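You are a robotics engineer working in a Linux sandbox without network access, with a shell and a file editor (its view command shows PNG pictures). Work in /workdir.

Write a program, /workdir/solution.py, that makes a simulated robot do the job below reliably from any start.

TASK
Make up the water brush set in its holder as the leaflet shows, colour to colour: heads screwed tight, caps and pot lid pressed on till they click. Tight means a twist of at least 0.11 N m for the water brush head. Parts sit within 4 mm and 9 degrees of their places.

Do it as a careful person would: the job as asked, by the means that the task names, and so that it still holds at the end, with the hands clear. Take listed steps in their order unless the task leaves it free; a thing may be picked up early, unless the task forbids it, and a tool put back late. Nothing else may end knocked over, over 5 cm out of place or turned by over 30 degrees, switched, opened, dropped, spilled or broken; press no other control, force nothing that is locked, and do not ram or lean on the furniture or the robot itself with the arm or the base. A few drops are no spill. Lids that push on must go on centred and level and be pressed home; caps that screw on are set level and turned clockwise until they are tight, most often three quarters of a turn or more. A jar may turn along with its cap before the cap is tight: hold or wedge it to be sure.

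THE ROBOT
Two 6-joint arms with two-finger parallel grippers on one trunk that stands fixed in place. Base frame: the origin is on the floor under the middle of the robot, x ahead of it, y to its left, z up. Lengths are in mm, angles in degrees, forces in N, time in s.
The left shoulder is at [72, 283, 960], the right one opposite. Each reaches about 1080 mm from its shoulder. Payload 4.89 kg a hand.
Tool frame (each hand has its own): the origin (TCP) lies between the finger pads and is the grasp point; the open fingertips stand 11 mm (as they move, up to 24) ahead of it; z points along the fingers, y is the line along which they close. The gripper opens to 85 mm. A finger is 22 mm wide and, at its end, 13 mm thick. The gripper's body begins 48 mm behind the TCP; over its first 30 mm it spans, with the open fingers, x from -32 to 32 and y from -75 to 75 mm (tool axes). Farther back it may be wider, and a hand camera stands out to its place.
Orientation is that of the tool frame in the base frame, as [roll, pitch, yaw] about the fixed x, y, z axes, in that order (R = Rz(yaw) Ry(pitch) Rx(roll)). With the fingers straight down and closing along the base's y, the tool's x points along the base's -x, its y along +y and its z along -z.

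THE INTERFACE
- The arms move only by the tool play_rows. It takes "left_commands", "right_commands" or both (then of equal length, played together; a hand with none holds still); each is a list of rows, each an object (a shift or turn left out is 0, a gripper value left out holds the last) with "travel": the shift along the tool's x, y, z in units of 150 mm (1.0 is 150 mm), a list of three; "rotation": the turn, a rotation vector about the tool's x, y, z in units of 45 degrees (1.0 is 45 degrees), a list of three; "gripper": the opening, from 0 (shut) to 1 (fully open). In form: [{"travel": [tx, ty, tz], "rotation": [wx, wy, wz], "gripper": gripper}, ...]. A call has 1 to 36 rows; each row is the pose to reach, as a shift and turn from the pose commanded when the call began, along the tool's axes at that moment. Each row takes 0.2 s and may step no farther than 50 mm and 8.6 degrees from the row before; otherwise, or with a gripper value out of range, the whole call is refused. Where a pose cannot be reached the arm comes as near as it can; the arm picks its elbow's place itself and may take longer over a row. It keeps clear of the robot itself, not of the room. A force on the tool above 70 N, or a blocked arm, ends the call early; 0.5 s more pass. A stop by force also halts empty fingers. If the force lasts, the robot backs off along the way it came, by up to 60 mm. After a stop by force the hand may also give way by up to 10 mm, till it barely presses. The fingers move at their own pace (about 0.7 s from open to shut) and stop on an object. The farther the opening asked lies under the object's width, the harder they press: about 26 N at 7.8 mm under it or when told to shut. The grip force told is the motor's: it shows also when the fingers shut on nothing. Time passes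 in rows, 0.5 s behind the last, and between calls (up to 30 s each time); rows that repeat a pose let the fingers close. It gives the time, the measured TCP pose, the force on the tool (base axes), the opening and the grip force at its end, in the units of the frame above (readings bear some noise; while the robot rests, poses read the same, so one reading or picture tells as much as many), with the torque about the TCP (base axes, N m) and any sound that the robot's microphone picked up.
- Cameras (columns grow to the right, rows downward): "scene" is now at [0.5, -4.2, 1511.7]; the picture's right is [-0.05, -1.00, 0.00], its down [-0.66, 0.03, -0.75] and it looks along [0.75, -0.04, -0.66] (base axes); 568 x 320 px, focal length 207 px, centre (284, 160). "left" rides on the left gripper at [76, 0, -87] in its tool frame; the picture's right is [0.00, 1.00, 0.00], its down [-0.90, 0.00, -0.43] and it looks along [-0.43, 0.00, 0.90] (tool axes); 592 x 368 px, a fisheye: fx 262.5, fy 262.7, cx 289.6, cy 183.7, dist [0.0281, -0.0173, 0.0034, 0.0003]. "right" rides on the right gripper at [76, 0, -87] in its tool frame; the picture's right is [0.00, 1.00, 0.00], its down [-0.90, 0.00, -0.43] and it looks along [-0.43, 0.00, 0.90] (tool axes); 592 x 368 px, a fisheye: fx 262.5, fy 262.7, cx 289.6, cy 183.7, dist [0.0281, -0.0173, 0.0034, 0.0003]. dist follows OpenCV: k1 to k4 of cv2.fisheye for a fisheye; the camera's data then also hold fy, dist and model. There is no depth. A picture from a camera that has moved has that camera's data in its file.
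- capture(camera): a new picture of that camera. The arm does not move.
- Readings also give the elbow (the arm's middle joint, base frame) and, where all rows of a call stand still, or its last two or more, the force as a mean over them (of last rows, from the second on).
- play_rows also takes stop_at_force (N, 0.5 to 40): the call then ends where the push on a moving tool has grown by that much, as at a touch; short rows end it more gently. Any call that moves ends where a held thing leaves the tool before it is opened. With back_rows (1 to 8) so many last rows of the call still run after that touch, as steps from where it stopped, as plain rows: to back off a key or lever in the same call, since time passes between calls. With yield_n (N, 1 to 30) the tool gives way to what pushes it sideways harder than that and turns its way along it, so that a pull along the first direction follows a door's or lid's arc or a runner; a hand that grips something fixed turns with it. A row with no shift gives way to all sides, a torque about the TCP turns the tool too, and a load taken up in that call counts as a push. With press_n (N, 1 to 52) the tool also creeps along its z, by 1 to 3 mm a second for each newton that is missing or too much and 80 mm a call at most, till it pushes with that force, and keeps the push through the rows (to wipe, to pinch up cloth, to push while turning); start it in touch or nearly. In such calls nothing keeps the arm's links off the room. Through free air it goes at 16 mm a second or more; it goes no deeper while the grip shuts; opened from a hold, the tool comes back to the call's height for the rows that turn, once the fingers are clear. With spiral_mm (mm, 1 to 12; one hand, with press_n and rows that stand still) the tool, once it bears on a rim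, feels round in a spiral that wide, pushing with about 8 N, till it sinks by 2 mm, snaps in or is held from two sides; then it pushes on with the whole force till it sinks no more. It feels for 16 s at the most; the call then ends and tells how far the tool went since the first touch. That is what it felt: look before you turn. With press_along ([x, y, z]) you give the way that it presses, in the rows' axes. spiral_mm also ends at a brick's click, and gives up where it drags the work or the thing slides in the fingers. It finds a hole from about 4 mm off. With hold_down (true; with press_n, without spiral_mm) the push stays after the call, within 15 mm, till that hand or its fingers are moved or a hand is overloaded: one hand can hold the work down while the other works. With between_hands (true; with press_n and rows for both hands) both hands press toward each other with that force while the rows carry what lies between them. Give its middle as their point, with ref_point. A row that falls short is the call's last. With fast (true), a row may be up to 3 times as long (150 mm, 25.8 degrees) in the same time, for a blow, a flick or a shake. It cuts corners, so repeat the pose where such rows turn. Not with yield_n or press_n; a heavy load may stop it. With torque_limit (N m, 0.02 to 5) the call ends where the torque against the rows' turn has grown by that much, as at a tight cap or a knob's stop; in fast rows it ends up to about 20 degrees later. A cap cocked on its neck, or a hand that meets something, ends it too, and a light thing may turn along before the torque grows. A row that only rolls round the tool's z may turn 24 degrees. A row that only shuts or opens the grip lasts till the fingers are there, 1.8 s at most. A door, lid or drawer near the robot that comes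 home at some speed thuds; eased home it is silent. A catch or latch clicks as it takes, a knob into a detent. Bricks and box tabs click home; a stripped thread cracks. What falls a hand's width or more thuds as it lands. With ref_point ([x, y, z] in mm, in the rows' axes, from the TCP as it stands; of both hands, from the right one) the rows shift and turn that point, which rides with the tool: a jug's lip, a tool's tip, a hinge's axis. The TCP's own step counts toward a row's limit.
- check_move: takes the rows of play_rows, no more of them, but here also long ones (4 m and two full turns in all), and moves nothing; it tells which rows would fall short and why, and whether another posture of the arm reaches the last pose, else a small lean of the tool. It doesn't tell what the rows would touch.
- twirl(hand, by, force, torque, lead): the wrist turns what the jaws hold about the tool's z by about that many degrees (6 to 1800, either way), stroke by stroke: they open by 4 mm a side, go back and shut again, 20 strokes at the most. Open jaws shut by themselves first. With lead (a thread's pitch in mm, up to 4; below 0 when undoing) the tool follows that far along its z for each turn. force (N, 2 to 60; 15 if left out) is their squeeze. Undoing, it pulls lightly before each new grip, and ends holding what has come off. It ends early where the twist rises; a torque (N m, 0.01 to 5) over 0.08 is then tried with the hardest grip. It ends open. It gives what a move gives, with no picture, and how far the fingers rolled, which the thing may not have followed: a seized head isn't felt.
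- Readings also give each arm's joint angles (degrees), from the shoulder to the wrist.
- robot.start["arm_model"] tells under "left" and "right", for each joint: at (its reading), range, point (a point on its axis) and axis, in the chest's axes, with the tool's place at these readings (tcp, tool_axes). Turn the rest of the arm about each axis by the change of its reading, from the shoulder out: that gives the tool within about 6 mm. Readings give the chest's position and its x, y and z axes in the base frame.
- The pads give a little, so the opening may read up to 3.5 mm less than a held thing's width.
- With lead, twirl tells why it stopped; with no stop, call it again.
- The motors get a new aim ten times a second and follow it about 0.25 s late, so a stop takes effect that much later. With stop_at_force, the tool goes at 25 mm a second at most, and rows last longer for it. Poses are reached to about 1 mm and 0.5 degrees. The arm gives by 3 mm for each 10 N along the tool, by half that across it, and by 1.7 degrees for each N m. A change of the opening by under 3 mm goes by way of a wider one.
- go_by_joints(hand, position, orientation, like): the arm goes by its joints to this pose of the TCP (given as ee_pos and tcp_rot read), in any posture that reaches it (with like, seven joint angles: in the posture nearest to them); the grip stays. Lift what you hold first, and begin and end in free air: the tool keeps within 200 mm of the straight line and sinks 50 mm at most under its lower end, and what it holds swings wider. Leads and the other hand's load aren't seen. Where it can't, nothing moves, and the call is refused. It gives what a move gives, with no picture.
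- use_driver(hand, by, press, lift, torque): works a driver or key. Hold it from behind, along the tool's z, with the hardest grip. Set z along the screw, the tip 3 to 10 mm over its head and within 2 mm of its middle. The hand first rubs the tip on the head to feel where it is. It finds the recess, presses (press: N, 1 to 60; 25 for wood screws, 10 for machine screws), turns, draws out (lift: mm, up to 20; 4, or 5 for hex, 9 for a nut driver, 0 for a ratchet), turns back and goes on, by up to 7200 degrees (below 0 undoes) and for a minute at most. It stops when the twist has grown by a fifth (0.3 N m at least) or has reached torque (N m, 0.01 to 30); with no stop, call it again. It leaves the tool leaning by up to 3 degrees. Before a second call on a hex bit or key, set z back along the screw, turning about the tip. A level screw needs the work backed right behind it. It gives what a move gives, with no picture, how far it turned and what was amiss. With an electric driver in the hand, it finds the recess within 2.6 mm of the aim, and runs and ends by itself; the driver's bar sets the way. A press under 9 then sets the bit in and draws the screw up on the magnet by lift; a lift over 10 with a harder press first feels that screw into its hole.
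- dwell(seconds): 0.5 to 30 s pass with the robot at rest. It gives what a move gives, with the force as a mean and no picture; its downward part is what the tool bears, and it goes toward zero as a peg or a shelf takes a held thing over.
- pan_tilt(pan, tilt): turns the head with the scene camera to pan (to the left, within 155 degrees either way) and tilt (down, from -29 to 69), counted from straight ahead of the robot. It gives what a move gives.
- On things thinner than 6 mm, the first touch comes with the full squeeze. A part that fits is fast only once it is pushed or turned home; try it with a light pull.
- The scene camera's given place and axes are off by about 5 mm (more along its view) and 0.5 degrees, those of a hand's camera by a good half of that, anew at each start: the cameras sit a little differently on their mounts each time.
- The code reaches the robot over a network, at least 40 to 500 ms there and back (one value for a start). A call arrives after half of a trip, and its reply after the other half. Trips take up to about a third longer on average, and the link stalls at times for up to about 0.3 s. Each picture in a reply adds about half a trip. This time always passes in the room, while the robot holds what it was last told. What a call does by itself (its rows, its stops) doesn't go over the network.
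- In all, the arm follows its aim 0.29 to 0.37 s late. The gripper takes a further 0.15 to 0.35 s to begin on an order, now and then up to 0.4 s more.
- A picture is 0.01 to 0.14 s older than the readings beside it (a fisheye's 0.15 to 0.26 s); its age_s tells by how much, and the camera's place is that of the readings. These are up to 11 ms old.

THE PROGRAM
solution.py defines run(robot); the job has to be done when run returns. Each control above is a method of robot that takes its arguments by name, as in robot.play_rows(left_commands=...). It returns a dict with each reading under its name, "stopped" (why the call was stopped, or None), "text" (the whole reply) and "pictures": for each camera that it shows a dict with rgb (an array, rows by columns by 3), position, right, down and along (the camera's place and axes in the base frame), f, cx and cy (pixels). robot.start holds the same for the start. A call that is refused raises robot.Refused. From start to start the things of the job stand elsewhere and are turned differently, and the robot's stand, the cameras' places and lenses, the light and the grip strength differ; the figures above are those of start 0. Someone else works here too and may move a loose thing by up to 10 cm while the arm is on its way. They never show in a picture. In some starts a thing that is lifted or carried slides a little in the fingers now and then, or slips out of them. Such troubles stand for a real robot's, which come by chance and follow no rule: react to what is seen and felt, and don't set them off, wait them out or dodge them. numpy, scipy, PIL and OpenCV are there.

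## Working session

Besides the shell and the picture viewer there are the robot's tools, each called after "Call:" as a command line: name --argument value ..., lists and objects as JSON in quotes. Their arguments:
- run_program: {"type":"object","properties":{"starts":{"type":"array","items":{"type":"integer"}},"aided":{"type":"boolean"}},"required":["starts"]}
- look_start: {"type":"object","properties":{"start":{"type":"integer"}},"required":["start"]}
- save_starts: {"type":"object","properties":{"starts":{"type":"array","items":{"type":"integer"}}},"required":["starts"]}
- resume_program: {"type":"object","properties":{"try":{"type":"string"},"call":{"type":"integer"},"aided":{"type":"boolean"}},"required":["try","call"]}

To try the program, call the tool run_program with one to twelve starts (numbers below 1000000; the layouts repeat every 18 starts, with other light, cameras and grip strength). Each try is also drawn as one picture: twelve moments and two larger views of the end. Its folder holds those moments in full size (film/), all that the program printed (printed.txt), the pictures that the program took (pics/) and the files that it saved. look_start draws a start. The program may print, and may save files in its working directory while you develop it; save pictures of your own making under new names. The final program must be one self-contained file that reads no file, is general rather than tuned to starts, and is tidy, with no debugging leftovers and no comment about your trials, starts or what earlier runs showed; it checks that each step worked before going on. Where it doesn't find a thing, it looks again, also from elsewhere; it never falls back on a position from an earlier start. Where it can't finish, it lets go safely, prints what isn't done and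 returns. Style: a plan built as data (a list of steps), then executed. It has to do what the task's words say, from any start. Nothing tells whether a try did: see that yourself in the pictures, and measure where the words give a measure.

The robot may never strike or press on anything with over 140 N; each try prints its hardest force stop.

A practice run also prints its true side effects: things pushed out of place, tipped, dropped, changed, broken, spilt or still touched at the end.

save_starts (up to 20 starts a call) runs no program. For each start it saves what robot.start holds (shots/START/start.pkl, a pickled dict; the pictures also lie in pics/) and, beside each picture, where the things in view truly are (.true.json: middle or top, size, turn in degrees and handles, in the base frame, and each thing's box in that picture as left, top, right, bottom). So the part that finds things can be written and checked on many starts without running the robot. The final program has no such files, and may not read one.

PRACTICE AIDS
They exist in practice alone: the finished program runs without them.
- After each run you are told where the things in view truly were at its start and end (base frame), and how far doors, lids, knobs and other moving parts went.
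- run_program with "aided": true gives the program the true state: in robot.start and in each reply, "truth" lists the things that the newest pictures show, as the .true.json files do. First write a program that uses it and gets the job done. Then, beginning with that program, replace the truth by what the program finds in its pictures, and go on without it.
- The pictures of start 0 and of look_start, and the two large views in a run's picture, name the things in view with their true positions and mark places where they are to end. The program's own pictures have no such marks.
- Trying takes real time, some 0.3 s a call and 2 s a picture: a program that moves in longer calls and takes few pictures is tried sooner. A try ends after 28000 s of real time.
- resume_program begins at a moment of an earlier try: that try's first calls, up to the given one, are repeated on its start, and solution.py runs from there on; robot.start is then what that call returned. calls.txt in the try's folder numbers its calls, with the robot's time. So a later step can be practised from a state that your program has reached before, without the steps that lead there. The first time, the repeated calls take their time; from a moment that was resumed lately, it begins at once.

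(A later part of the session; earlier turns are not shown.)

```bash
cd /workdir; cat src/g_steps.py src/h_dev.py; cat dev/lib.py dev/build.py dev/brief.py dev/t2.py
```

```text
# ---------------------------------------------------------------- the actions

POKES = [vec(0, 0, 0)] + [radius * toward(heading) for radius, apart in ((0.9, 60), (1.8, 40))
                          for heading in range(0, 360, apart)]
TIGHT, THREAD_LEAD, MOST_TURNS = 0.11, 1.5, 6
HOME_FORCE = 24.0


def fetch(bench, step):
    """Takes the part into a hand in such a way that it can go on its seat."""
    if step.part.placed:
        return
    if step.part.pose is None:
        raise Setback(f"the {step.part} is nowhere to be seen")
    least = ENOUGH
    for _ in range(6):
        spare, arm, grasp = plan_fetch(bench, step)
        log('fetch', step.part, spare, arm and arm.name, None if grasp is None else round(bearing(grasp[:, 2])))  #DEV
        if spare >= least:
            return pick_up(bench, arm, step.part, grasp)
        if not make_way(bench, step, least):
            least = max(least - 2, SCANT)
    raise Setback(f"there is no way to take the {step.part}")


def set_in_place(bench, step):
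    """Lowers the part onto its seat, feeling round for the way in if it meets a rim."""
    if step.part.placed:
        return
    load, how, seat = bench.load, HANDLING[step.part.kind], step.seat(bench)
    arm = load.arm
    spare, tool = plan_seating(bench, step, arm, load.hold)
    if spare < SCANT:
        raise Setback(f"there is no room to set the {step.part} in place")
    bench.travel(arm, shifted(tool, (how.mouth + 15) * Z), settle=3)
    bench.look(arm); log('in hand 1', held_off(bench), 'margin', spare, 'heading', round(bearing(tool[:, 2])))  #DEV
    check_load(bench)
    arm.sounds = ""
    for poke in POKES:
        over = shifted(tool, poke + (how.mouth + 3) * Z)
        arm.move(over, step=8)
        arm.trim(over, load.hold[:3, 3])
        touched = arm.feel(shifted(tool, poke - 4 * Z), force=3, step=2)
        if touched and how.landing < load.foot[2] - seat[2, 3] < how.mouth - 6:
            log('   rubs at', load.foot - seat[:3, 3])  #DEV
            touched = arm.feel(shifted(tool, poke - 4 * Z), force=8, step=2)
        log('   poke', poke[:2], 'foot', load.foot - seat[:3, 3], touched, arm.sounds.split())  #DEV
        if not touched:
            break
        if load.foot[2] - seat[2, 3] < how.landing:
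            step.part.pose, step.part.placed = arm.pose @ load.hold, True
            return
    raise Setback(f"the {step.part} does not find its seat")


def press_home(bench, step):
    """Pushes the part down until it clicks or will go no farther."""
    part = step.part
    if part.fast:
        return
    if not bench.load:
        room, tools = bench.room(part, *step.stack), fetching_grasps(part.kind, part.pose)
        spare, grasp, arm = max(((*roomiest(arm, room, part.kind, tools, lift_off(part.kind)), arm)
                                 for arm in bench.arms.values()), key=lambda take: take[0])
        if spare < SCANT:
            raise Setback(f"there is no room to press the {part}")
        bench.travel(arm, shifted(grasp, lift_off(part.kind) * Z), HANDLING[part.kind].gap)
        grip_part(bench, arm, part, grasp)
        arm.sounds = ""
    arm = bench.load.arm
    for _ in range(24):
        clicked = "snap" in arm.sounds
        arm.play([shifted(arm.pose, -1.5 * Z)] * 2)
        log('   press', bench.load.foot - step.seat(bench)[:3, 3], arm.reading('wrist_force'), arm.sounds.split())  #DEV
        if clicked or arm.reading("wrist_force")[2] > HOME_FORCE:
            part.fast = True
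            return
    raise Setback(f"the {part} does not click")


def let_go(bench, step):
    """Opens the hand, rises and looks whether the part stands on its seat."""
    if bench.load:
        arm, part, bench.load = bench.load.arm, step.part, None
        arm.grip(HANDLING[part.kind].gap)
        arm.rise(lift_off(part.kind), settle=3)
        where = on_seat(part, step.seat(bench), [bench.look(arm)])
        log('let go', part, off(part), None if where is None else off(part, where), 'seat', off(part, step.seat(bench)))  #DEV
        if where is None:
            raise Setback(f"the {part} is not on its seat")
        part.pose = where


def plan_stroke(bench, step):
    """The arm that can turn the part farthest at one go, and the headings of that stroke, clockwise."""
    part, room = step.part, bench.room(step.part, *step.stack)
    best = (None, [])
    for arm in nearest_arms(bench, part.middle):
        stroke = []
        for heading in range(110, -111, -5):
            grasp = standing_grasp(part.kind, step.seat(bench)[:3, 3], heading)
            free = margin(arm, room, part.kind, grasp, lift_off(part.kind) + 5) >= 2 * ENOUGH
            stroke = stroke + [heading] if free else []
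            best = max(best, (arm, stroke), key=lambda rival: len(rival[1]))
    arm, stroke = best
    if len(stroke) < 6:
        raise Setback(f"there is no room to turn the {part}")
    surplus = max(len(stroke) - 19, 0) // 2
    return arm, stroke[surplus:len(stroke) - surplus]


def twist(arm, axis):
    """The torque about a vertical axis that resists a clockwise turn."""
    torques = []
    for _ in range(6):
        arm.wait()
        torques.append(arm.reading("moment")[2] + np.cross(arm.pose[:3, 3] - axis, arm.reading("mean force"))[2] / 1000)
    return np.mean(torques)


def screw_tight(bench, step):
    """Turns the head clockwise, stroke by stroke, until it resists with the twist that is asked."""
    part, seat = step.part, step.seat(bench)[:3, 3]
    if part.fast:
        return
    arm, stroke = plan_stroke(bench, step)
    log('stroke', arm.name, stroke[0], stroke[-1])  #DEV
    height, turned = float(np.clip(part.pose[2, 3] - seat[2], 0, 4.5)), 0

    def grasp(heading):
        sunk = THREAD_LEAD * (turned + stroke[0] - heading) / 360
        return standing_grasp(part.kind, seat + (max(height - sunk, 0) + 0.7) * Z, heading)

    bench.travel(arm, shifted(grasp(stroke[0]), lift_off(part.kind) * Z), HANDLING[part.kind].gap)
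    grip_part(bench, arm, part, grasp(stroke[0]))
    while turned < 360 * MOST_TURNS:
        arm.play([grasp(heading) for heading in stroke[1:]], torque_limit=0.12)
        heading, twists = bearing(arm.pose[:, 2]), [0, 0]
        while heading > stroke[-1] + 2:
            twists.append(twist(arm, seat))
            log('   twist', f"{twists[-1]:.3f}", 'at', round(heading), 'turned', round(turned + stroke[0] - heading), arm.sounds.split())  #DEV
            if twists[-1] > TIGHT + 0.035 or np.mean(twists[-3:]) > TIGHT + 0.02:
                part.fast = True
                return
            heading -= np.clip(30 * (TIGHT + 0.055 - twists[-1]), 1.5, 4)
            arm.move(grasp(heading))
        turned += stroke[0] - stroke[-1]
        arm.grip(HANDLING[part.kind].gap)
        arm.play([grasp(heading) for heading in np.linspace(stroke[-1], stroke[0], int(len(stroke) / 1.5) + 2)[1:]] + [grasp(stroke[0])])
        arm.grip(0)
        check_load(bench)
    raise Setback(f"the {part} does not get tight")


def check_home(bench, step):
    part = step.part
    if part.pose[2, 3] - step.seat(bench)[2, 3] > HOME:
        raise Setback(f"the {part} is not right down on its seat")


# ---------------------------------------------------------------- the plan

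@dataclass(eq=False)
class Step:
    """A part, its seat and the actions that put it there.

    The seat lies at a height over a place of the holder, on top of the parts in the stack."""
    part: Part
    place: np.ndarray
    height: float
    stack: tuple
    actions: tuple

    def seat(self, bench):
        seat = bench.holder.pose @ pose(self.place + self.height * Z)
        if self.stack and self.stack[-1].placed:
            base = self.stack[-1]
            seat[:2, 3] = carry(base.pose, base.kind.body_length * Z)[:2]
        return seat


def make_plan(bench):
    """The leaflet's steps. The middle brush comes first, while there is most room round it."""
    stand = (fetch, set_in_place, let_go, check_home)
    screw_on = (fetch, set_in_place, let_go, screw_tight, let_go, check_home)
    press_on = (fetch, set_in_place, press_home, let_go, check_home)
    sockets = sorted(zip(SOCKETS, bench.holder.colours), key=lambda socket: abs(socket[0][1]))
    brushes = [(socket, *(bench.part(kind, colour) for kind in (BARREL, HEAD, CAP))) for socket, colour in sockets]
    pot, lid = bench.part(POT), bench.part(LID)
    return ([Step(barrel, socket, 0, (), stand) for socket, barrel, _, _ in brushes]
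            + [Step(head, socket, 78.5, (barrel,), screw_on) for socket, barrel, head, _ in brushes]
            + [Step(cap, socket, 94.5, (barrel, head), press_on) for socket, barrel, head, cap in brushes]
            + [Step(pot, RECESS, 0, (), stand), Step(lid, RECESS, 34, (pot,), press_on)])


ATTEMPTS = 6


def free_hands(bench):
    """Leaves the hands empty and above the work. A loose part goes back to where it was taken."""
    arm, load = bench.working, bench.load
    if load and not load.part.placed and abs(arm.gap - load.part.kind.width) < 6:
        try:
            arm.rise(HOVER / 2)
            return put_down(bench, load.source)
        except Setback as setback:
            print(f"Could not put the {load.part} back: {setback}.")
    bench.load = None
    if arm:
        arm.grip(arm.gap + 9)
        arm.rise(HOVER)


def perform(bench, step):
    """Does a step; after a setback it takes a fresh look and tries again. Tells whether it worked."""
    for attempt in range(ATTEMPTS):
        try:
            if attempt:
                free_hands(bench)
                bench.survey(step)
            for action in step.actions:
                action(bench, step)
            return True
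        except (Setback, bench.robot.Refused) as setback:
            print(f"Setback: {setback}.")
            log('SETBACK', setback)  #DEV
    return False


def run(robot):
    bench, to_do = Bench(robot), None
    begin(bench)  #DEV
    try:
        bench.find_holder()
        bench.plan = make_plan(bench)
        to_do = list(bench.plan)
        bench.survey()
        while to_do and perform(bench, to_do[0]):
            log('DONE', to_do[0].part)  #DEV
            to_do.pop(0)
        if to_do:
            free_hands(bench)
        bench.park()
    except (Setback, robot.Refused) as setback:
        print(f"Giving up: {setback}.")
    finish(bench)  #DEV
    if to_do == []:
        print("The water brush set is made up.")
    else:
        print("Not done:", ", ".join(str(step.part) for step in to_do) if to_do else "the whole set")


import pickle, time, os
DEBUG = False
RECORDS, LATEST = [], {'truth': None, 'bench': None}
TRUE_NAMES = {'barrel': 'water brush barrel', 'head': 'water brush head', 'cap': 'water brush cap', 'lid': 'water pot lid', 'pot': 'water pot'}
np.set_printoptions(precision=1, suppress=True, linewidth=200)


LOGFILE = None


def begin(bench):
    global LOGFILE
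    LOGFILE = open('log.txt', 'w')
    LATEST['bench'] = bench


def now():
    b = LATEST['bench']
    return max(a.reply.get('time', 0) for a in b.arms.values()) if b else 0


def log(*items):
    print(f"[{now():.0f} #{len(RECORDS)}]", *(round(float(i), 2) if isinstance(i, (float, np.floating)) else i for i in items), file=LOGFILE, flush=True)


def record(bench, arm, reply):
    LATEST['truth'] = reply.get('truth')
    LATEST.setdefault('pool', []).append(reply.get('truth') or [])
    L = bench.load
    pic = {k: v for k, v in reply['pictures'][arm.name].items() if k != 'rgb'}
    RECORDS.append(dict(cam=arm.name, tool=arm.pose, gap=arm.gap, truth=reply.get('truth'), time=now(), pic=pic, mount=bench.cameras[arm].mount,
                        load=L and (L.part.kind.name, L.part.colour, L.hold),
                        parts=[(p.kind.name, p.colour, p.pose, p.placed) for p in bench.parts],
                        holder=bench.holder and (bench.holder.pose, bench.holder.colours)))
    pickle.dump(RECORDS, open('records.pkl', 'wb'))


def true_one(kind, centre):
    for T in LATEST.get('pool', [])[::-1][:11]:
        T = [t for t in T if t['name'] == TRUE_NAMES[kind.name] and np.linalg.norm(centre - t['centre']) < 30]
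        if T:
            return min(T, key=lambda t: np.linalg.norm(centre - t['centre']))


def off(part, where=None):
    where = part.pose if where is None else where
    if where is None:
        return ''
    c = carry(where, part.kind.length / 2 * Z)
    t = true_one(part.kind, c)
    return '' if t is None else f"<off {c - t['centre']} tilt {np.degrees(np.arccos(min(where[2, 2], 1))):.0f}/{t['tilt']} z {t['foot_top_z']}>"


def held_off(bench):
    L = bench.load
    return off(L.part, L.arm.pose @ L.hold)


def finish(bench):
    log('finished')
import glob,pickle,time,sys,numpy as np,cv2
from PIL import Image
for f in sorted(glob.glob('/workdir/src/[a-z]_*.py')): exec(compile(open(f).read(),f,'exec'))
S=[1,2,3,4,5,6,8,9,12,13,14,15]
np.set_printoptions(precision=2,suppress=True,linewidth=200)
def load(s,f=None):
    D=pickle.load(open(f or f'/workdir/runs/014_start{s}/data.pkl','rb'))
    cams={'left':Camera(),'right':Camera()}
    return D,cams,[View(cams[d['cam']],d['pic'],d['tool'],d['gap']) for d in D]
def draw(view,items,scale=1,mask=False):
    im=view.lens['rgb'].copy()
    if mask: im[view.clear<.5]//=2; im[view.clear<.5,2]+=80
    im=cv2.resize(im,None,fx=scale,fy=scale,interpolation=cv2.INTER_CUBIC)
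    for pts in items:
        o=outline(view,pts)
        if o is not None:
            for u in (o[1]+.5)*scale-.5:
                if 0<=u[0]<im.shape[1]-1 and 0<=u[1]<im.shape[0]-1: im[int(round(u[1])),int(round(u[0]))]=(255,0,255)
    return im[::-1,::-1]
def sheet(ims,n=3,name='/workdir/pics/t.png'):
    ims=list(ims); ims+= [ims[0]*0]*(-len(ims)%n)
    Image.fromarray(np.vstack([np.hstack(ims[i:i+n]) for i in range(0,len(ims),n)])).save(name)
DEBUG=False
def truth_of(D):
    T={}
    for d in D:
        for t in d['truth']:
            if not any(u['name']==t['name'] and np.linalg.norm(np.subtract(u['centre'],t['centre']))<4 for u in T.values()): T[len(T)]=t
    return list(T.values())
NAMES={'barrel':'water brush barrel','head':'water brush head','cap':'water brush cap','lid':'water pot lid','pot':'water pot'}
def compare(part,where,T):
    c=carry(where,part.kind.length/2*Z)
    t=min((t for t in T if t['name']==NAMES[part.kind.name]),key=lambda t:np.linalg.norm(c-t['centre']))
    tilt=np.degrees(np.arccos(where[2,2]))
    dy=(bearing(where[:,2])-t['yaw']-90+180)%360-180 if t['tilt']>45 else 0
    return c-t['centre'],round(tilt-t['tilt'],1),round(dy,1)
def crop(view,part,where,size=44,scale=4,reach=3,extra=()):
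    c=view.project(carry(where,part.kind.length/2*Z)); o=np.round(c-size/2)
    M=np.float32([[scale,0,-scale*o[0]+(scale-1)/2],[0,scale,-scale*o[1]+(scale-1)/2]])
    im=cv2.warpAffine(view.lens['rgb'],M,(size*scale,)*2,flags=cv2.INTER_CUBIC)
    def dot(u,col):
        u=np.round(M@[*u,1]).astype(int); cv2.rectangle(im,tuple(map(int,u)),tuple(map(int,u+1)),col,-1)
    for pts,con in part.patches:
        at,sl,miss=find_edges(view,carry(where,pts),con,reach)
        for a,g,m in zip(at,sl,miss):
            dot(view.project(a),(255,0,255) if np.isfinite(m) else (0,0,0))
            if np.isfinite(m): dot(view.project(a+g*m/(g@g)),(255,255,0))
    for pts in extra:
        o2=outline(view,carry(where,pts))
        if o2:
            for u in o2[1]: dot(u,(0,255,255))
    return im[::-1,::-1]
def true_pose(t,kind):
    ax=Z if t['tilt']<5 else toward(t['yaw']+90)
    return along(ax,np.array(t['centre'])-ax*(kind.length-kind.body_length)/2,kind)
def colour_of(t,kind,V):
    if kind in(LID,POT): return 'yellow'
    return COLOURS[consensus(V,COLOURS,np.array([carry(true_pose(t,kind),kind.body_length/2*Z)]))[0].argmax()]
def nearest(V,p,n):
    ok=[v for v in V if sample(v.clear,v.project(p[None]))[0]>.5]
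    return sorted(ok,key=lambda v:np.linalg.norm(v.pose[:3,3]-p))[:n]
K={k.name:k for k in (BARREL,HEAD,CAP,POT,LID)}
class Rec:
    def __init__(s,run):
        s.dir=f'/workdir/runs/{run}'; s.R=pickle.load(open(s.dir+'/records.pkl','rb'))
        s.files=sorted((f for f in glob.glob(s.dir+'/pics/*.png') if not f.split('/')[-1].startswith('000_')),key=lambda f:int(f.split('/')[-1].split('_')[0]))
        s.cams={}
        for r in s.R: s.cams.setdefault(r['cam'],Camera()).mount=r['mount']
        s.holder=Holder(*s.R[-1]['holder']); s.log=open(s.dir+'/log.txt').read().splitlines()
    def rgb(s,i): return np.array(Image.open(s.files[i]).convert('RGB'))
    def view(s,i):
        r=s.R[i]; return View(s.cams[r['cam']],dict(r['pic'],rgb=s.rgb(i)),r['tool'],r['gap'])
    def events(s,key):
        import re
        for l in s.log:
            m=re.match(r'\[\d+ #(\d+)\]\s+'+key+r'(.*)',l)
            if m: yield int(m[1])-1,m[2].split()
    def parts(s,i): return [Part(K[k],c,p,pl) for k,c,p,pl in s.R[i]['parts']]
import glob,sys,re
final='final' in sys.argv
out=''
for f in sorted(glob.glob('/workdir/src/[a-z]_*.py')):
    if final and 'dev' in f.split('/')[-1]: continue
    s=open(f).read()
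    if final: s=''.join(l for l in s.splitlines(True) if not l.rstrip().endswith('#DEV'))
    out+=s
open('/workdir/solution.py','w').write(out)
compile(out,'solution.py','exec'); print(len(out.splitlines()),'lines')
import sys,re,glob
pat=sys.argv[1]; keys=sys.argv[2] if len(sys.argv)>2 else 'SETBACK|poke|twist|in hand 1'
for f in sorted(glob.glob(f'/workdir/runs/{pat}/log.txt')):
    print('=====',f.split('/')[-2])
    for l in open(f):
        if re.search(keys,l): print(l.rstrip()[:170])
exec(open('dev/lib.py').read())
DEBUG=len(sys.argv)>1; ims=[]
for s in [int(a) for a in sys.argv[1:]] or S:
    D,cams,V=load(s); t=time.time(); T=truth_of(D)
    h=spot_holder(V[0]); calibrate(h,V); t1=time.time()
    sv=Survey(h,V); t2=time.time(); known=[carry(h.pose,b) for b in HOLDER_SOLIDS]; sc=[]
    for part in [Part(k,c) for k in (BARREL,CAP,HEAD) for c in COLOURS]+[Part(LID,'yellow'),Part(POT,'white')]:
        w=part.pose=sv.locate(part); sc.append(sv.score)
        if w is None: print(s,part,'NONE'); continue
        known+=part.solids
        e=compare(part,w,T)
        if DEBUG or np.abs(e[0][:2]).max()>1 or abs(e[0][2])>2 or abs(e[1])>4 or abs(e[2])>4: print(s,part,round(sv.score,2),*e)
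    t3=time.time(); b=sv.board; tb=[t for t in T if t['name']=='peg board'][0]
    known.append(carry(b,BOARD)); st=sv.strangers(known)
    print(s,np.array(sc),(b[:3,3]-tb['centre'])[:2],round((bearing(b[:,0])-tb['yaw'])%180-90,1),'times',np.diff([t,t1,t2,t3,time.time()]).round(),flush=True)
    g=sv.grid(1.25,[10])[:,:,0]
    for v in V:
        for i in range(3): v.shade[i]=v.rgb[...,i]
    im=np.uint8(np.clip(consensus(V,[0,1,2],g),0,255)).copy()
    px=lambda P: np.int32((P-sv.origin)[:,1::-1]/1.25)
    for k in known: cv2.polylines(im,[cv2.convexHull(px(k))],True,(255,0,255))
    for k in st: cv2.polylines(im,[cv2.convexHull(px(k))],True,(0,255,255))
    ims.append(im[::-1,::-1])
sheet(ims,3)
```

```bash
cd /workdir; python dev/brief.py '016_*' 'SETBACK|in hand|poke' | awk '{print}' | grep -v "^$" | sed -e 's/tilt//; s/ z \[.*\]>//; s/margin.*//' | awk '/=====/{print;next} /SETBACK/{print;next} /in hand/{print;next}' | head -150
```

```text
===== 016_start1
[108 #14] in hand 0 <off [ 0.6  0.4 -0.1]  90/90
[138 #16] in hand 0 <off [0.  0.3 0.1]  90/90
[148 #17] in hand 1 <off [-0.8 -0.7  0.8]  0/1 
[166 #19] SETBACK the blue barrel is no longer where it was
[315 #32] in hand 0 <off [-0.  -0.5 -0. ]  90/90
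[325 #32] SETBACK the left arm stopped in row 1 (left hand): the held thing left the tool; the commanded pose is now the measured one
===== 016_start10
[117 #14] in hand 0 <off [ 1.4 -0.4 -0.2]  90/90
[149 #16] in hand 0 <off [-0.5 -0.3 -0.3]  90/90
[160 #17] in hand 1 <off [-0.   0.2 -0.1]  0/0 
[231 #20] in hand 0 <off [-0.2 -0.1 -0.3]  90/90
[262 #22] in hand 0 <off [-0.1  0.5 -0.3]  90/90
[272 #23] in hand 1 <off [ 0.8 -0.   0.3]  0/1 
[311 #26] in hand 0 <off [ 0.3 -0.2 -0.3]  90/90
[343 #28] in hand 0 <off [-0.1  0.3 -0.3]  90/90
[353 #29] in hand 1 <off [-0.  0.  0.]  0/1 
[399 #32] in hand 0 <off [-0.6 -0.1 -0.6]  0/0
[406 #33] in hand 1 <off [-0.9 -0.4 -0.5]  0/0 
[638 #37] in hand 0 <off [ 0.6 -0.2 -0.8]  0/0
[646 #38] in hand 1 <off [ 0.6 -0.1 -0.3]  0/1 
[891 #42] in hand 0 <off [ 0.4 -0.3  0.3]  0/0
[899 #43] in hand 1 <off [-0.1 -0.1  0.5]  1/1 
[1142 #47] in hand 0 <off [ 0.6 -0.3 -0.9]  0/0
[1150 #48] in hand 1 <off [ 0.8  0.5 -0.1]  0/0 
[1196 #51] in hand 0 <off [ 1.9 -0.1 -0.9]  0/0
[1204 #52] in hand 1 <off [ 2.  -0.6 -0.2]  0/0 
[1249 #55] in hand 0 <off [ 0.   0.3 -0.5]  0/0
[1256 #56] in hand 1 <off [-0.7 -0.1  0.3]  0/0 
[1292 #59] in hand 0 <off [0.2 0.3 0.8]  0/0
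[1300 #60] in hand 1 <off [-0.4 -0.3  0.7]  0/0 
[1332 #63] in hand 0 <off [ 0.1 -0.3 -0.9]  0/0
[1338 #64] in hand 1 <off [ 0.4 -0.3 -0.8]  0/0 
[1471 #64] SETBACK the yellow lid does not find its seat
[1581 #76] SETBACK the yellow lid is not in the fingers
[1675 #89] in hand 0 <off [ 0.   0.2 -0.9]  0/0
[1681 #90] in hand 1 <off [ 0.3  0.2 -0.1]  0/0 
===== 016_start11
[75 #14] in hand 0 <off [ 0.3 -0.2 -0.1]  90/90
[115 #16] in hand 0 <off [-0.2 -0.6 -0.2]  90/90
[126 #17] in hand 1 <off [0.6 0.2 0.3]  0/0 
[181 #19] SETBACK the blue barrel is no longer where it was
[319 #32] in hand 0 <off [ 0.1  0.1 -1.8]  90/90
[353 #34] in hand 0 <off [ 0.1 -0.7  1.1]  90/90
[364 #35] in hand 1 <off [-1.4  0.5 -0.5]  0/0 
[433 #38] in hand 0 <off [-0.1 -0.3 -0.2]  90/90
[469 #40] in hand 0 <off [-0.1 -0.3 -0.2]  90/90
[484 #41] in hand 1 <off [ 0.   0.  -0.4]  0/0 
[541 #44] in hand 0 <off [-0.4 -0.7 -0.7]  0/0
[549 #45] in hand 1 <off [ 0.3 -0.5 -0.3]  0/1 
[811 #49] in hand 0 <off [ 0.   0.4 -1. ]  0/0
[822 #50] in hand 1 <off [-0.3 -0.5  0. ]  0/0 
[1156 #54] in hand 0 <off [0.2 0.1 0.1]  0/0
[1169 #55] in hand 1 <off [ 0.4 -0.3  0.4]  0/0 
[1437 #59] in hand 0 <off [ 0.5  0.2 -0.7]  0/0
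[1446 #60] in hand 1 <off [0.5 0.2 0.4]  0/0 
[1497 #63] in hand 0 <off [-0.1 -0.2 -0.9]  0/0
[1506 #64] in hand 1 <off [ 0.3 -0.3 -0.6]  1/0 
[1564 #67] in hand 0 <off [ 0.3 -0.1 -0.9]  0/0
[1572 #68] in hand 1 <off [ 0.2 -0.  -0.5]  0/0 
[1629 #71] in hand 0 <off [-0.6  0.4 -0.5]  0/0
[1637 #72] in hand 1 <off [-0.1  0.1 -0.4]  0/1 
[1673 #75] in hand 0 <off [ 0.2 -0.1 -0.8]  0/0
[1681 #76] in hand 1 <off [-0.  -0.  -0.4]  0/1 
===== 016_start12
===== 016_start13
[109 #14] in hand 0 <off [ 0.  -0.2  0.5]  90/90
[135 #16] in hand 0 <off [ 0.  -0.2 -0.4]  90/90
[144 #17] in hand 1 <off [-0.   0.  -0.1]  0/1 
[197 #20] in hand 0 <off [ 1.1  0.1 -1.4]  90/90
[225 #22] in hand 0 <off [ 0.1 -0.8 -0.4]  90/90
[234 #23] in hand 1 <off [ 0.7 -0.6 -0.7]  0/0 
[246 #23] SETBACK the blue barrel does not find its seat
[355 #36] in hand 0 <off [ 0.4  0.2 -0.2]  90/90
[364 #37] in hand 1 <off [ 0.8 -0.6 -0. ]  0/0 
[401 #40] in hand 0 <off [ 0.4 -0.1 -0.7]  90/90
[432 #42] in hand 0 <off [ 0.7 -0.4 -0.5]  90/90
[444 #43] in hand 1 <off [ 0.3  0.2 -0.5]  0/0 
[483 #46] in hand 0 <off [ 0.5  0.1 -0.9]  0/0
[490 #47] in hand 1 <off [ 0.4 -0.  -0.2]  0/0 
[710 #51] in hand 0 <off [-0.4  0.1 -0.9]  0/0
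[718 #52] in hand 1 <off [-0.2 -0.1 -0.7]  0/0 
[946 #56] in hand 0 <off [0.2 0.2 0.1]  0/0
[953 #57] in hand 1 <off [ 0.4  0.6 -0.1]  0/1 
[1148 #61] in hand 0 <off [ 0.6 -0.  -1. ]  0/0
[1156 #62] in hand 1 <off [-0.2  0.3 -1. ]  0/0 
[1189 #65] in hand 0 <off [ 1.3  0.  -0.8]  0/0
[1195 #66] in hand 1 <off [1.  0.3 0. ]  0/1 
[1234 #69] in hand 0 <off [-0.2  0.7 -0.5]  90/90
[1244 #70] in hand 1 <off [ 0.4  0.  -0.9]  0/1 
[1275 #73] in hand 0 <off [ 0.4  0.  -0.4]  0/0
[1282 #74] in hand 1 <off [-0.3  0.  -0.4]  0/0 
[1306 #77] in hand 0 <off [-0.   0.5 -0.9]  0/0
[1312 #78] in hand 1 <off [ 0.2 -0.6 -0.5]  0/0 
===== 016_start16
[113 #14] in hand 0 <off [ 0.1  0.  -0.1]  90/90
[141 #16] in hand 0 <off [-0.3  0.3  0. ]  90/90
[151 #17] in hand 1 <off [-0.3  0.1  0.8]  0/0 
[172 #19] SETBACK the blue barrel is no longer where it was
[301 #32] in hand 0 <off [ 0.6 -0.3 -0.1]  90/90
[343 #34] in hand 0 <off [-0.4  0.3  0. ]  90/90
[357 #35] in hand 1 <off [-0.6 -0.2 -0.2]  0/0 
[413 #38] in hand 0 <off [ 1.5  0.6 -1.1]  90/90
[449 #40] in hand 0 <off [0.5 0.2 0.2]  90/90
[460 #41] in hand 1 <off [-0.   0.2  0.5]  0/1 
[542 #44] in hand 0 <off [ 0.4 -0.4 -0.8]  0/0
[551 #45] in hand 1 <off [ 0.9  0.2 -0.5]  0/0 
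[870 #49] in hand 0 <off [ 0.1 -0.1 -0.5]  0/0
[880 #50] in hand 1 <off [ 0.6  0.4 -0.6]  0/0 
[1196 #54] in hand 0 <off [ 0.1 -0.3  0.8]  0/1
[1206 #55] in hand 1 <off [-0.3  0.6  0.7]  0/1 
[1479 #59] in hand 0 <off [ 0.3 -0.1 -0.4]  0/0
[1490 #60] in hand 1 <off [ 0.8 -0.4  0.1]  0/0 
[1542 #63] in hand 0 <off [ 0.4  0.3 -0.4]  0/0
[1552 #64] in hand 1 <off [-0.1 -0.3  0.3]  0/0 
[1607 #67] in hand 0 <off [-0.2  0.  -0.3]  0/0
[1617 #68] in hand 1 <off [ 0.4 -0.2  0.8]  0/0 
[1677 #71] in hand 0 <off [ 0.4 -0.1  0.1]  0/0
[1686 #72] in hand 1 <off [-0.2  0.1  0.2]  0/0 
[1724 #75] in hand 0 <off [-0.1 -0.3 -0.5]  0/0
[1732 #76] in hand 1 <off [-0.1  0.2  0.3]  0/1 
===== 016_start17
[109 #14] in hand 0 <off [ 0.8  0.3 -0.1]  90/90
[136 #16] in hand 0 <off [-0.2 -0.3 -0.1]  90/90
[145 #17] in hand 1 <off [ 0.1 -0.5  2.4]  0/0 
[204 #20] in hand 0 <off [ 0.5 -0.5 -0. ]  90/90
[232 #22] in hand 0 <off [ 0.  -0.1  0.1]  90/90
[241 #23] in hand 1 <off [ 0.2 -0.3  0.8]  0/0 
[270 #26] in hand 0 <off [0.2 0.2 1. ]  90/90
[296 #28] in hand 0 <off [-0.3  0.7  0.1]  90/90
[305 #29] in hand 1 <off [0.1 0.4 0.2]  0/0 
[345 #32] in hand 0 <off [ 0.7  0.4 -0.1]  90/93
[380 #34] in hand 0 <off [ 0.   0.3 -0.6]  90/92
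[389 #35] in hand 1 <off [-0.  -0.   0.3]  0/3 
[598 #39] in hand 0 <off [ 0.5 -0.1 -0.4]  0/0
[606 #40] in hand 1 <off [0.  0.6 0.2]  0/1 
[850 #44] in hand 0 <off [0.5 0.2 0.6]  0/0
[857 #45] in hand 1 <off [0.5 0.1 1.1]  0/1 
[1053 #49] in hand 0 <off [ 0.3 -0.6 -0.4]  0/0
[1060 #50] in hand 1 <off [ 0.7 -0.2  0.1]  0/0 
[1096 #53] in hand 0 <off [ 0.8  0.1 -0.5]  0/0
[1102 #54] in hand 1 <off [ 0.7  0.5 -0.2]  0/1 
[1145 #57] in hand 0 <off [ 0.2  0.4 -0.6]  0/0
[1154 #58] in hand 1 <off [ 0.2  0.5 -0. ]  0/0 
[1195 #61] in hand 0 <off [-0.   0.1  0.2]  0/0
[1201 #62] in hand 1 <off [ 0.4 -0.5  0.3]  0/0 
[1226 #65] in hand 0 <off [ 0.9  0.3 -0.3]  0/0
[1233 #66] in hand 1 <off [ 0.7 -0.4  0.1]  0/0 
===== 016_start2
[112 #14] in hand 0 <off [ 0.1  0.1 -0.1]  90/90
```

```bash
cd /workdir; for s in 3 4 7; do echo == $s; grep -E 'SETBACK|in hand' runs/016_start$s/log.txt | sed -e 's/tilt//; s/ z \[.*\]>//; s/margin.*//' | awk '/SETBACK/{print;next} {l=$0; if (match(l,/off \[[^]]*\]/)) {s=substr(l,RSTART+5,RLENGTH-6); n=split(s,a," "); m=0; for(i=1;i<=n;i++){v=a[i]<0?-a[i]:a[i]; if(v>m)m=v}; if(m>1.3) print l} else print l}'; done; echo; sed -n '/green barrel/,/DONE green barrel/p' runs/016_start4/log.txt | grep -v -E 'found (blue|red|green cap|green head|yellow|white)' | cut -c1-170 | head -120
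```

```text
== 3
[107 #14] in hand 0 <off [ 1.4 -0.1 -0.1]  90/90
[174 #20] in hand 0 <off [ 1.8 -0.1 -0. ]  90/90
[331 #29] in hand 1 <off [-0.3 -0.3  2.1]  0/0 
== 4
[73 #13] SETBACK something is in the way of the green barrel
[273 #29] SETBACK the green barrel does not find its seat
[433 #43] in hand 1 <off [-1.7 -0.3  0.4]  0/4 
[621 #43] SETBACK the green barrel does not find its seat
[790 #57] SETBACK the green barrel does not find its seat
[958 #71] SETBACK the green barrel does not find its seat
[1332 #97] in hand 1 <off [ 1.6 -0.4 -0.9]  0/0 
[2340 #119] in hand 0 <off [ 0.4 -0.2 -2. ]  0/0
[2404 #124] in hand 1 <off [-1.5  0.3 -1. ]  0/1 
[2459 #128] in hand 1 <off [ 3.9  1.7 -4.3]  0/2 
[2536 #128] SETBACK the white pot does not find its seat
== 7
[296 #25] SETBACK the red barrel is not in the fingers

[63 #12] found green barrel [831.   85.2 745.5] 0.77 <off [ 0.5  0.3 -0.5] tilt 90/90 z [740.0, 752.0]>
[63 #12] fetch green barrel -inf None None
[63 #12] shift green barrel left margin 9.0 9.0 from [831.   85.2 745.5] to [835.4  90.7 745.5] -105
[66 #13] hover green barrel left match 0.89 moved [ 0.4  0.6 -0. ] before <off [ 0.5  0.3 -0.5] tilt 90/90 z [740.0, 752.0]> after <off [ 0.9  0.8 -0.5] tilt 90/90 z [740
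[73 #13] SETBACK something is in the way of the green barrel
[166 #24]    on_seat green barrel 0 [ 0.   0.  -3.3] [0. 0.] 0.0
[166 #24]    on_seat green barrel 4 [-0.  -0.1  1.4] [-0. -0.] 0.0
[166 #24]    on_seat green barrel 8 [-0.1 -0.2  6.1] [-0.1 -0.1] 0.0
[166 #24] found green barrel [885.8 122.4 745.5] 0.78 <off [ 0.3  0.4 -0.5] tilt 90/90 z [740.0, 752.0]>
[166 #24] fetch green barrel -inf None None
[166 #24] shift green barrel left margin 9.0 9.0 from [885.8 122.4 745.5] to [865.4 120.7 745.5] -45
[200 #25] hover green barrel left match 0.91 moved [-0.  -0.2 -0. ] before <off [ 0.3  0.4 -0.5] tilt 90/90 z [740.0, 752.0]> after <off [ 0.2  0.2 -0.5] tilt 90/90 z [74
[210 #25] gripped green barrel left 17.1 28.5
[210 #26] in hand 0 <off [ 0.2 -0.4 -0.9] tilt 90/90 z [740.0, 752.0]>
[226 #26] put down green barrel height -0.63
[231 #26] fetch green barrel 9.0 left -45
[235 #27] hover green barrel left match 0.89 moved [-0.1  0.2  0. ] before <off [ 0.4 -0.5 -0.5] tilt 90/90 z [740.0, 752.0]> after <off [ 0.2 -0.3 -0.5] tilt 90/90 z [74
[243 #27] gripped green barrel left 16.9 29.0
[243 #28] in hand 0 <off [-0.6 -0.1 -0.5] tilt 90/90 z [740.0, 752.0]>
[256 #29] in hand 1 <off [ 0.6  0.3 -0.1] tilt 1/0 z [791.0, 877.0]> margin 9.0 heading 0
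[269 #29]    rubs at [ 0.2 -0.5 21.5]
[273 #29]    poke [0. 0.] foot [0.1 0.2 0.6] False []
[273 #29] SETBACK the green barrel does not find its seat
[291 #29] put down green barrel height 0.4
[384 #40]    on_seat green barrel 0 [ 0.  -0.1 -3.7] [ 0. -0.] 0.0
[384 #40]    on_seat green barrel 4 [-0.1 -0.1  2.3] [-0.  -0.1] 0.0
[384 #40]    on_seat green barrel 8 [0.  0.  5.9] [0. 0.] 0.0
[384 #40] found green barrel [864.7 119.8 745.5] 0.88 <off [-0.2 -0.3 -0.5] tilt 90/90 z [740.0, 752.0]>
[384 #40] fetch green barrel 9.0 left -45
[413 #41] hover green barrel left match 0.9 moved [ 0.6 -0.2  0. ] before <off [-0.2 -0.3 -0.5] tilt 90/90 z [740.0, 752.0]> after <off [ 0.5 -0.6 -0.5] tilt 90/90 z [740
[421 #41] gripped green barrel left 16.8 29.0
[421 #42] in hand 0 <off [-0.5 -0.6 -0.3] tilt 90/90 z [740.0, 752.0]>
[433 #43] in hand 1 <off [-1.7 -0.3  0.4] tilt 0/4 z [790.0, 876.0]> margin 9.0 heading 0
[475 #43]    poke [0. 0.] foot [ 1.2  0.3 28.4] True []
[486 #43]    poke [0.9 0. ] foot [ 0.9  0.  28.4] True []
[496 #43]    poke [0.5 0.8] foot [ 0.8  0.5 28.3] True []
[507 #43]    poke [-0.4  0.8] foot [ 0.2  0.2 28.4] True []
[517 #43]    poke [-0.9  0. ] foot [-0.2 -0.5 28.2] True []
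[528 #43]    poke [-0.5 -0.8] foot [-0.1 -0.5 28.4] True []
[538 #43]    poke [ 0.5 -0.8] foot [ 0.5 -1.3 28.2] True []
[542 #43]    poke [1.8 0. ] foot [ 2.5 -0.  28.6] True []
[551 #43]    poke [1.4 1.2] foot [ 1.6  1.1 28.4] True []
[562 #43]    poke [0.3 1.8] foot [-0.2  2.5 28.1] True []
[568 #43]    poke [-0.9  1.6] foot [-0.7  1.5 28.2] True []
[578 #43]    poke [-1.7  0.6] foot [-1.9  0.7 28.1] True []
[589 #43]    poke [-1.7 -0.6] foot [-1.4 -0.6 28.1] True []
[600 #43]    poke [-0.9 -1.6] foot [-0.1 -0.8 28.1] True []
[610 #43]    poke [ 0.3 -1.8] foot [ 1.  -1.  28.2] True []
[621 #43]    poke [ 1.4 -1.2] foot [ 1.9 -1.9 28.5] True []
[621 #43] SETBACK the green barrel does not find its seat
[636 #43] put down green barrel height 4.1
[730 #54]    on_seat green barrel 0 [ 0.2 -0.1 -3.2] [ 0.1 -0. ] 0.0
[730 #54]    on_seat green barrel 4 [-0.1 -0.2  1.3] [-0.  -0.1] 0.0
[730 #54]    on_seat green barrel 8 [ 0.1 -0.3  6.3] [-0.  -0.1] 0.0
[730 #54] found green barrel [865.1 119.7 745.5] 0.85 <off [-0.7  0.5 -0.5] tilt 90/90 z [740.0, 752.0]>
[730 #54] fetch green barrel 9.0 left -45
[754 #55] hover green barrel left match 0.94 moved [ 0.4 -0.4  0. ] before <off [-0.7  0.5 -0.5] tilt 90/90 z [740.0, 752.0]> after <off [-0.3  0.2 -0.5] tilt 90/90 z [74
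[763 #55] gripped green barrel left 16.5 28.9
[763 #56] in hand 0 <off [ 0.5 -0.1 -0.6] tilt 90/90 z [740.0, 752.0]>
[775 #57] in hand 1 <off [0.5 0.7 0.3] tilt 0/0 z [789.0, 875.0]> margin 9.0 heading 0
[788 #57]    rubs at [0.4 0.1 3.2]
[790 #57]    poke [0. 0.] foot [ 0.5 -0.1  0.5] False []
[790 #57] SETBACK the green barrel does not find its seat
[806 #57] put down green barrel height 1.3
[896 #68]    on_seat green barrel 0 [ 0.   0.  -3.6] [0. 0.] 0.0
[896 #68]    on_seat green barrel 4 [-0.1 -0.1 -3.3] [-0. -0.] 0.0
[896 #68]    on_seat green barrel 8 [-0.1 -0.2  6.8] [-0.1 -0.1] 0.0
[896 #68] found green barrel [867.3 117.5 745.5] 0.85 <off [-0.5  0.4 -0.5] tilt 90/90 z [740.0, 752.0]>
[896 #68] fetch green barrel 9.0 left -45
[922 #69] hover green barrel left match 0.92 moved [ 0.4 -0.2  0. ] before <off [-0.5  0.4 -0.5] tilt 90/90 z [740.0, 752.0]> after <off [ 0.   0.2 -0.5] tilt 90/90 z [74
[929 #69] gripped green barrel left 16.8 28.4
[929 #70] in hand 0 <off [-0.1  0.2 -0.6] tilt 90/90 z [740.0, 752.0]>
[941 #71] in hand 1 <off [ 0.4 -0.3  0.1] tilt 0/0 z [792.0, 878.0]> margin 9.0 heading 0
[954 #71]    rubs at [ 0.7  0.1 20.7]
[958 #71]    poke [0. 0.] foot [0.7 0.3 0.4] False []
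[958 #71] SETBACK the green barrel does not find its seat
[975 #71] put down green barrel height 0.2
[1067 #82]    on_seat green barrel 0 [ 0.   0.  -3.1] [0. 0.] 0.0
[1067 #82]    on_seat green barrel 4 [-0.3 -0.1  0.6] [ 0. -0.] 0.0
[1067 #82]    on_seat green barrel 8 [-0.1 -0.1  6.4] [-0.  -0.1] 0.0
[1067 #82] found green barrel [867.8 117.8 745.5] 0.86 <off [-0.1  0.6 -0.5] tilt 90/90 z [740.0, 752.0]>
[1067 #82] fetch green barrel 9.0 left -45
[1094 #83] hover green barrel left match 0.89 moved [ 0.3 -0.7  0. ] before <off [-0.1  0.6 -0.5] tilt 90/90 z [740.0, 752.0]> after <off [ 0.3  0.1 -0.5] tilt 90/90 z [7
[1106 #83] gripped green barrel left 16.6 28.9
[1106 #84] in hand 0 <off [ 0.2  0.  -0.5] tilt 90/90 z [740.0, 752.0]>
[1118 #85] in hand 1 <off [ 0.6 -0.2 -0.2] tilt 0/0 z [792.0, 878.0]> margin 9.0 heading 0
[1130 #85]    poke [0. 0.] foot [ 0.6 -0.1  0.3] True []
[1136 #86]    on_seat green barrel 0 [-0.  -0.3 -0.8] [ 0.2 -0.1] 0.79
[1136 #86]    on_seat green barrel 4 [-0.2 -0.3 -0.6] [ 0.2 -0.1] 0.78
[1136 #86]    on_seat green barrel 8 [-0.4 -0.3 -0.4] [ 0.3 -0.1] 0.8
[1136 #86] let go green barrel <off [ 1.2 -0.1 -0.2] tilt 0/0 z [748.0, 834.0]> <off [ 0.3 -0.3 -0.8] tilt 0/0 z [748.0, 834.0]> seat <off [ 0.5  0.  -0.5] tilt 0/0 z [74
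[1136 #86] DONE green barrel
```

```bash
cd /workdir; grep -E '^\[(2[2-9][0-9]|3[0-7][0-9]) ' runs/016_start13/log.txt | grep -v -E 'found' | cut -c1-170; echo; grep -E '^\[(1[3-6][0-9][0-9]) ' runs/016_start10/log.txt | grep -v -E 'found' | cut -c1-170
```

```text
[225 #21] gripped blue barrel left 16.6 38.5
[225 #22] in hand 0 <off [ 0.1 -0.8 -0.4] tilt 90/90 z [740.0, 752.0]>
[234 #23] in hand 1 <off [ 0.7 -0.6 -0.7] tilt 0/0 z [791.0, 877.0]> margin 8.5 heading 0
[243 #23]    rubs at [ 0.4  0.1 16.3]
[246 #23]    poke [0. 0.] foot [0.1 0.3 0.1] False []
[246 #23] SETBACK the blue barrel does not find its seat
[259 #23] put down blue barrel height 0.0
[328 #34]    on_seat blue barrel 0 [ 0.1  0.5 -0.7] [ 0.1 -0.1] 0.0
[328 #34]    on_seat blue barrel 4 [ 0.1  0.5 -0.6] [ 0.1 -0.1] 0.0
[328 #34]    on_seat blue barrel 8 [ 0.   0.5 -0.5] [ 0.1 -0.1] 0.0
[328 #34] fetch blue barrel 9.0 left -120
[348 #35] hover blue barrel left match 0.89 moved [-0.4 -0.6  0. ] before <off [-0.7  0.7 -0.5] tilt 90/90 z [740.0, 752.0]> after <off [-1.1  0.2 -0.5] tilt 90/90 z [740
[355 #35] gripped blue barrel left 16.8 38.8
[355 #36] in hand 0 <off [ 0.4  0.2 -0.2] tilt 90/90 z [740.0, 752.0]>
[364 #37] in hand 1 <off [ 0.8 -0.6 -0. ] tilt 0/0 z [789.0, 875.0]> margin 8.5 heading 0
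[369 #37]    rubs at [ 0.2  0.3 18.2]
[373 #37]    poke [0. 0.] foot [0.  0.3 0.5] True []
[377 #38]    on_seat blue barrel 0 [-0.   0.3 -0.5] [0.1 0. ] 0.78
[377 #38]    on_seat blue barrel 4 [-0.2  0.3 -0.4] [0.2 0. ] 0.78
[377 #38]    on_seat blue barrel 8 [0.3 0.3 7.7] [0.  0.1] 0.3
[377 #38] let go blue barrel <off [-0.5  0.1 -0.1] tilt 0/0 z [748.0, 834.0]> <off [-0.4  0.3 -0.9] tilt 0/0 z [748.0, 834.0]> seat <off [-0.4 -0.  -0.5] tilt 0/0 z [748.
[377 #38] DONE blue barrel
[377 #38] fetch red barrel -inf None None
[377 #38] shift red barrel left margin 9.0 9.0 from [776.5 165.4 745.5] to [772.2 163.  745.5] 30

[1300 #60] in hand 1 <off [-0.4 -0.3  0.7] tilt 0/0 z [792.0, 834.0]> margin 9.0 heading 20
[1310 #60]    poke [0. 0.] foot [-0.1  0.9 11. ] True []
[1314 #60]    poke [0.9 0. ] foot [ 0.5 -1.1  1.4] True []
[1318 #61]    on_seat white pot 0 [ 0.7 -0.9 -1. ] [0.4 0.4] 0.87
[1318 #61]    on_seat white pot 4 [ 0.5 -1.  -0.9] [0.5 0.4] 0.86
[1318 #61]    on_seat white pot 8 [ 0.4 -1.  -0.7] [0.5 0.4] 0.86
[1318 #61] let go white pot <off [-0.2  0.   1.1] tilt 0/0 z [762.0, 804.0]> <off [ 0.3  0.4 -1.4] tilt 1/0 z [762.0, 804.0]> seat <off [-0.6  1.2 -0.3] tilt 0/0 z [762.0
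[1318 #61] DONE white pot
[1318 #61] fetch yellow lid 9.0 right 0
[1323 #62] hover yellow lid right match 0.92 moved [ 0.3 -0.2  0. ] before <off [-0.1  0.  -0.8] tilt 0/0 z [740.0, 751.0]> after <off [ 0.2 -0.1 -0.8] tilt 0/0 z [740.0,
[1332 #62] gripped yellow lid right 50.4 26.0
[1332 #63] in hand 0 <off [ 0.1 -0.3 -0.9] tilt 0/0 z [740.0, 751.0]>
[1338 #64] in hand 1 <off [ 0.4 -0.3 -0.8] tilt 0/0 z [818.0, 829.0]> margin 9.0 heading 20
[1348 #64]    poke [0. 0.] foot [-0.2  0.4  5.6] True []
[1356 #64]    poke [0.9 0. ] foot [ 1.2 -0.5  5.6] True []
[1365 #64]    poke [0.5 0.8] foot [0.3 1.3 5.5] True []
[1374 #64]    poke [-0.4  0.8] foot [ 0.6 -0.4  5.3] True []
[1382 #64]    poke [-0.9  0. ] foot [-0.1 -0.8  5.3] True []
[1391 #64]    poke [-0.5 -0.8] foot [-0.2  0.1  5.3] True []
[1399 #64]    poke [ 0.5 -0.8] foot [ 1.2 -1.1 11.6] True []
[1405 #64]    poke [1.8 0. ] foot [ 2.1 -0.3 11.2] True []
[1413 #64]    poke [1.4 1.2] foot [ 0.9  1.8 11.3] True []
[1420 #64]    poke [0.3 1.8] foot [ 0.2  1.8 10.9] True []
[1428 #64]    poke [-0.9  1.6] foot [-0.1  2.3  5.7] True []
[1437 #64]    poke [-1.7  0.6] foot [-2.1  0.4  5.7] True []
[1446 #64]    poke [-1.7 -0.6] foot [-0.9 -0.9  5.6] True []
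[1454 #64]    poke [-0.9 -1.6] foot [-0.9 -1.1  5.8] True []
[1463 #64]    poke [ 0.3 -1.8] foot [ 0.2 -2.   6.2] True []
[1471 #64]    poke [ 1.4 -1.2] foot [ 2.4 -1.1  5.9] True []
[1471 #64] SETBACK the yellow lid does not find its seat
[1482 #64] put down yellow lid height 4.2
[1557 #75]    on_seat yellow lid 0 [0.  0.  1.3] [-0. -0.] 0.0
[1557 #75]    on_seat yellow lid 4 [-0.  -0.1  4.7] [-0. -0.] 0.0
[1557 #75]    on_seat yellow lid 8 [-0.   0.1 11.8] [-0.  -0.1] 0.0
[1557 #75] fetch yellow lid 9.0 right 0
[1572 #76] hover yellow lid right match 0.93 moved [ 0.1 -0.1  0. ] before <off [ 0.1 -0.2 -0.8] tilt 0/0 z [740.0, 751.0]> after <off [ 0.2 -0.3 -0.8] tilt 0/0 z [740.0,
[1581 #76] gripped yellow lid right 0.0 19.3
[1581 #76] SETBACK the yellow lid is not in the fingers
[1652 #87]    on_seat yellow lid 0 [-0.  -0.   0.7] [-0. -0.] 0.0
[1652 #87]    on_seat yellow lid 4 [-0.   0.   5.2] [-0. -0.] 0.0
[1652 #87]    on_seat yellow lid 8 [ 0.   0.1 11.1] [-0.  -0.1] 0.0
[1652 #87] fetch yellow lid 9.0 right 0
[1666 #88] hover yellow lid right match 0.89 moved [ 0. -0.  0.] before <off [-0.   0.2 -0.8] tilt 0/0 z [740.0, 751.0]> after <off [ 0.   0.2 -0.8] tilt 0/0 z [740.0, 75
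[1675 #88] gripped yellow lid right 50.7 25.7
[1675 #89] in hand 0 <off [ 0.   0.2 -0.9] tilt 0/0 z [740.0, 751.0]>
[1681 #90] in hand 1 <off [ 0.3  0.2 -0.1] tilt 0/0 z [817.0, 829.0]> margin 9.0 heading 20
[1690 #90]    poke [0. 0.] foot [-0.1  0.4  8.3] True []
[1699 #90]    poke [0.9 0. ] foot [1.9 1.8 7.8] True []
```

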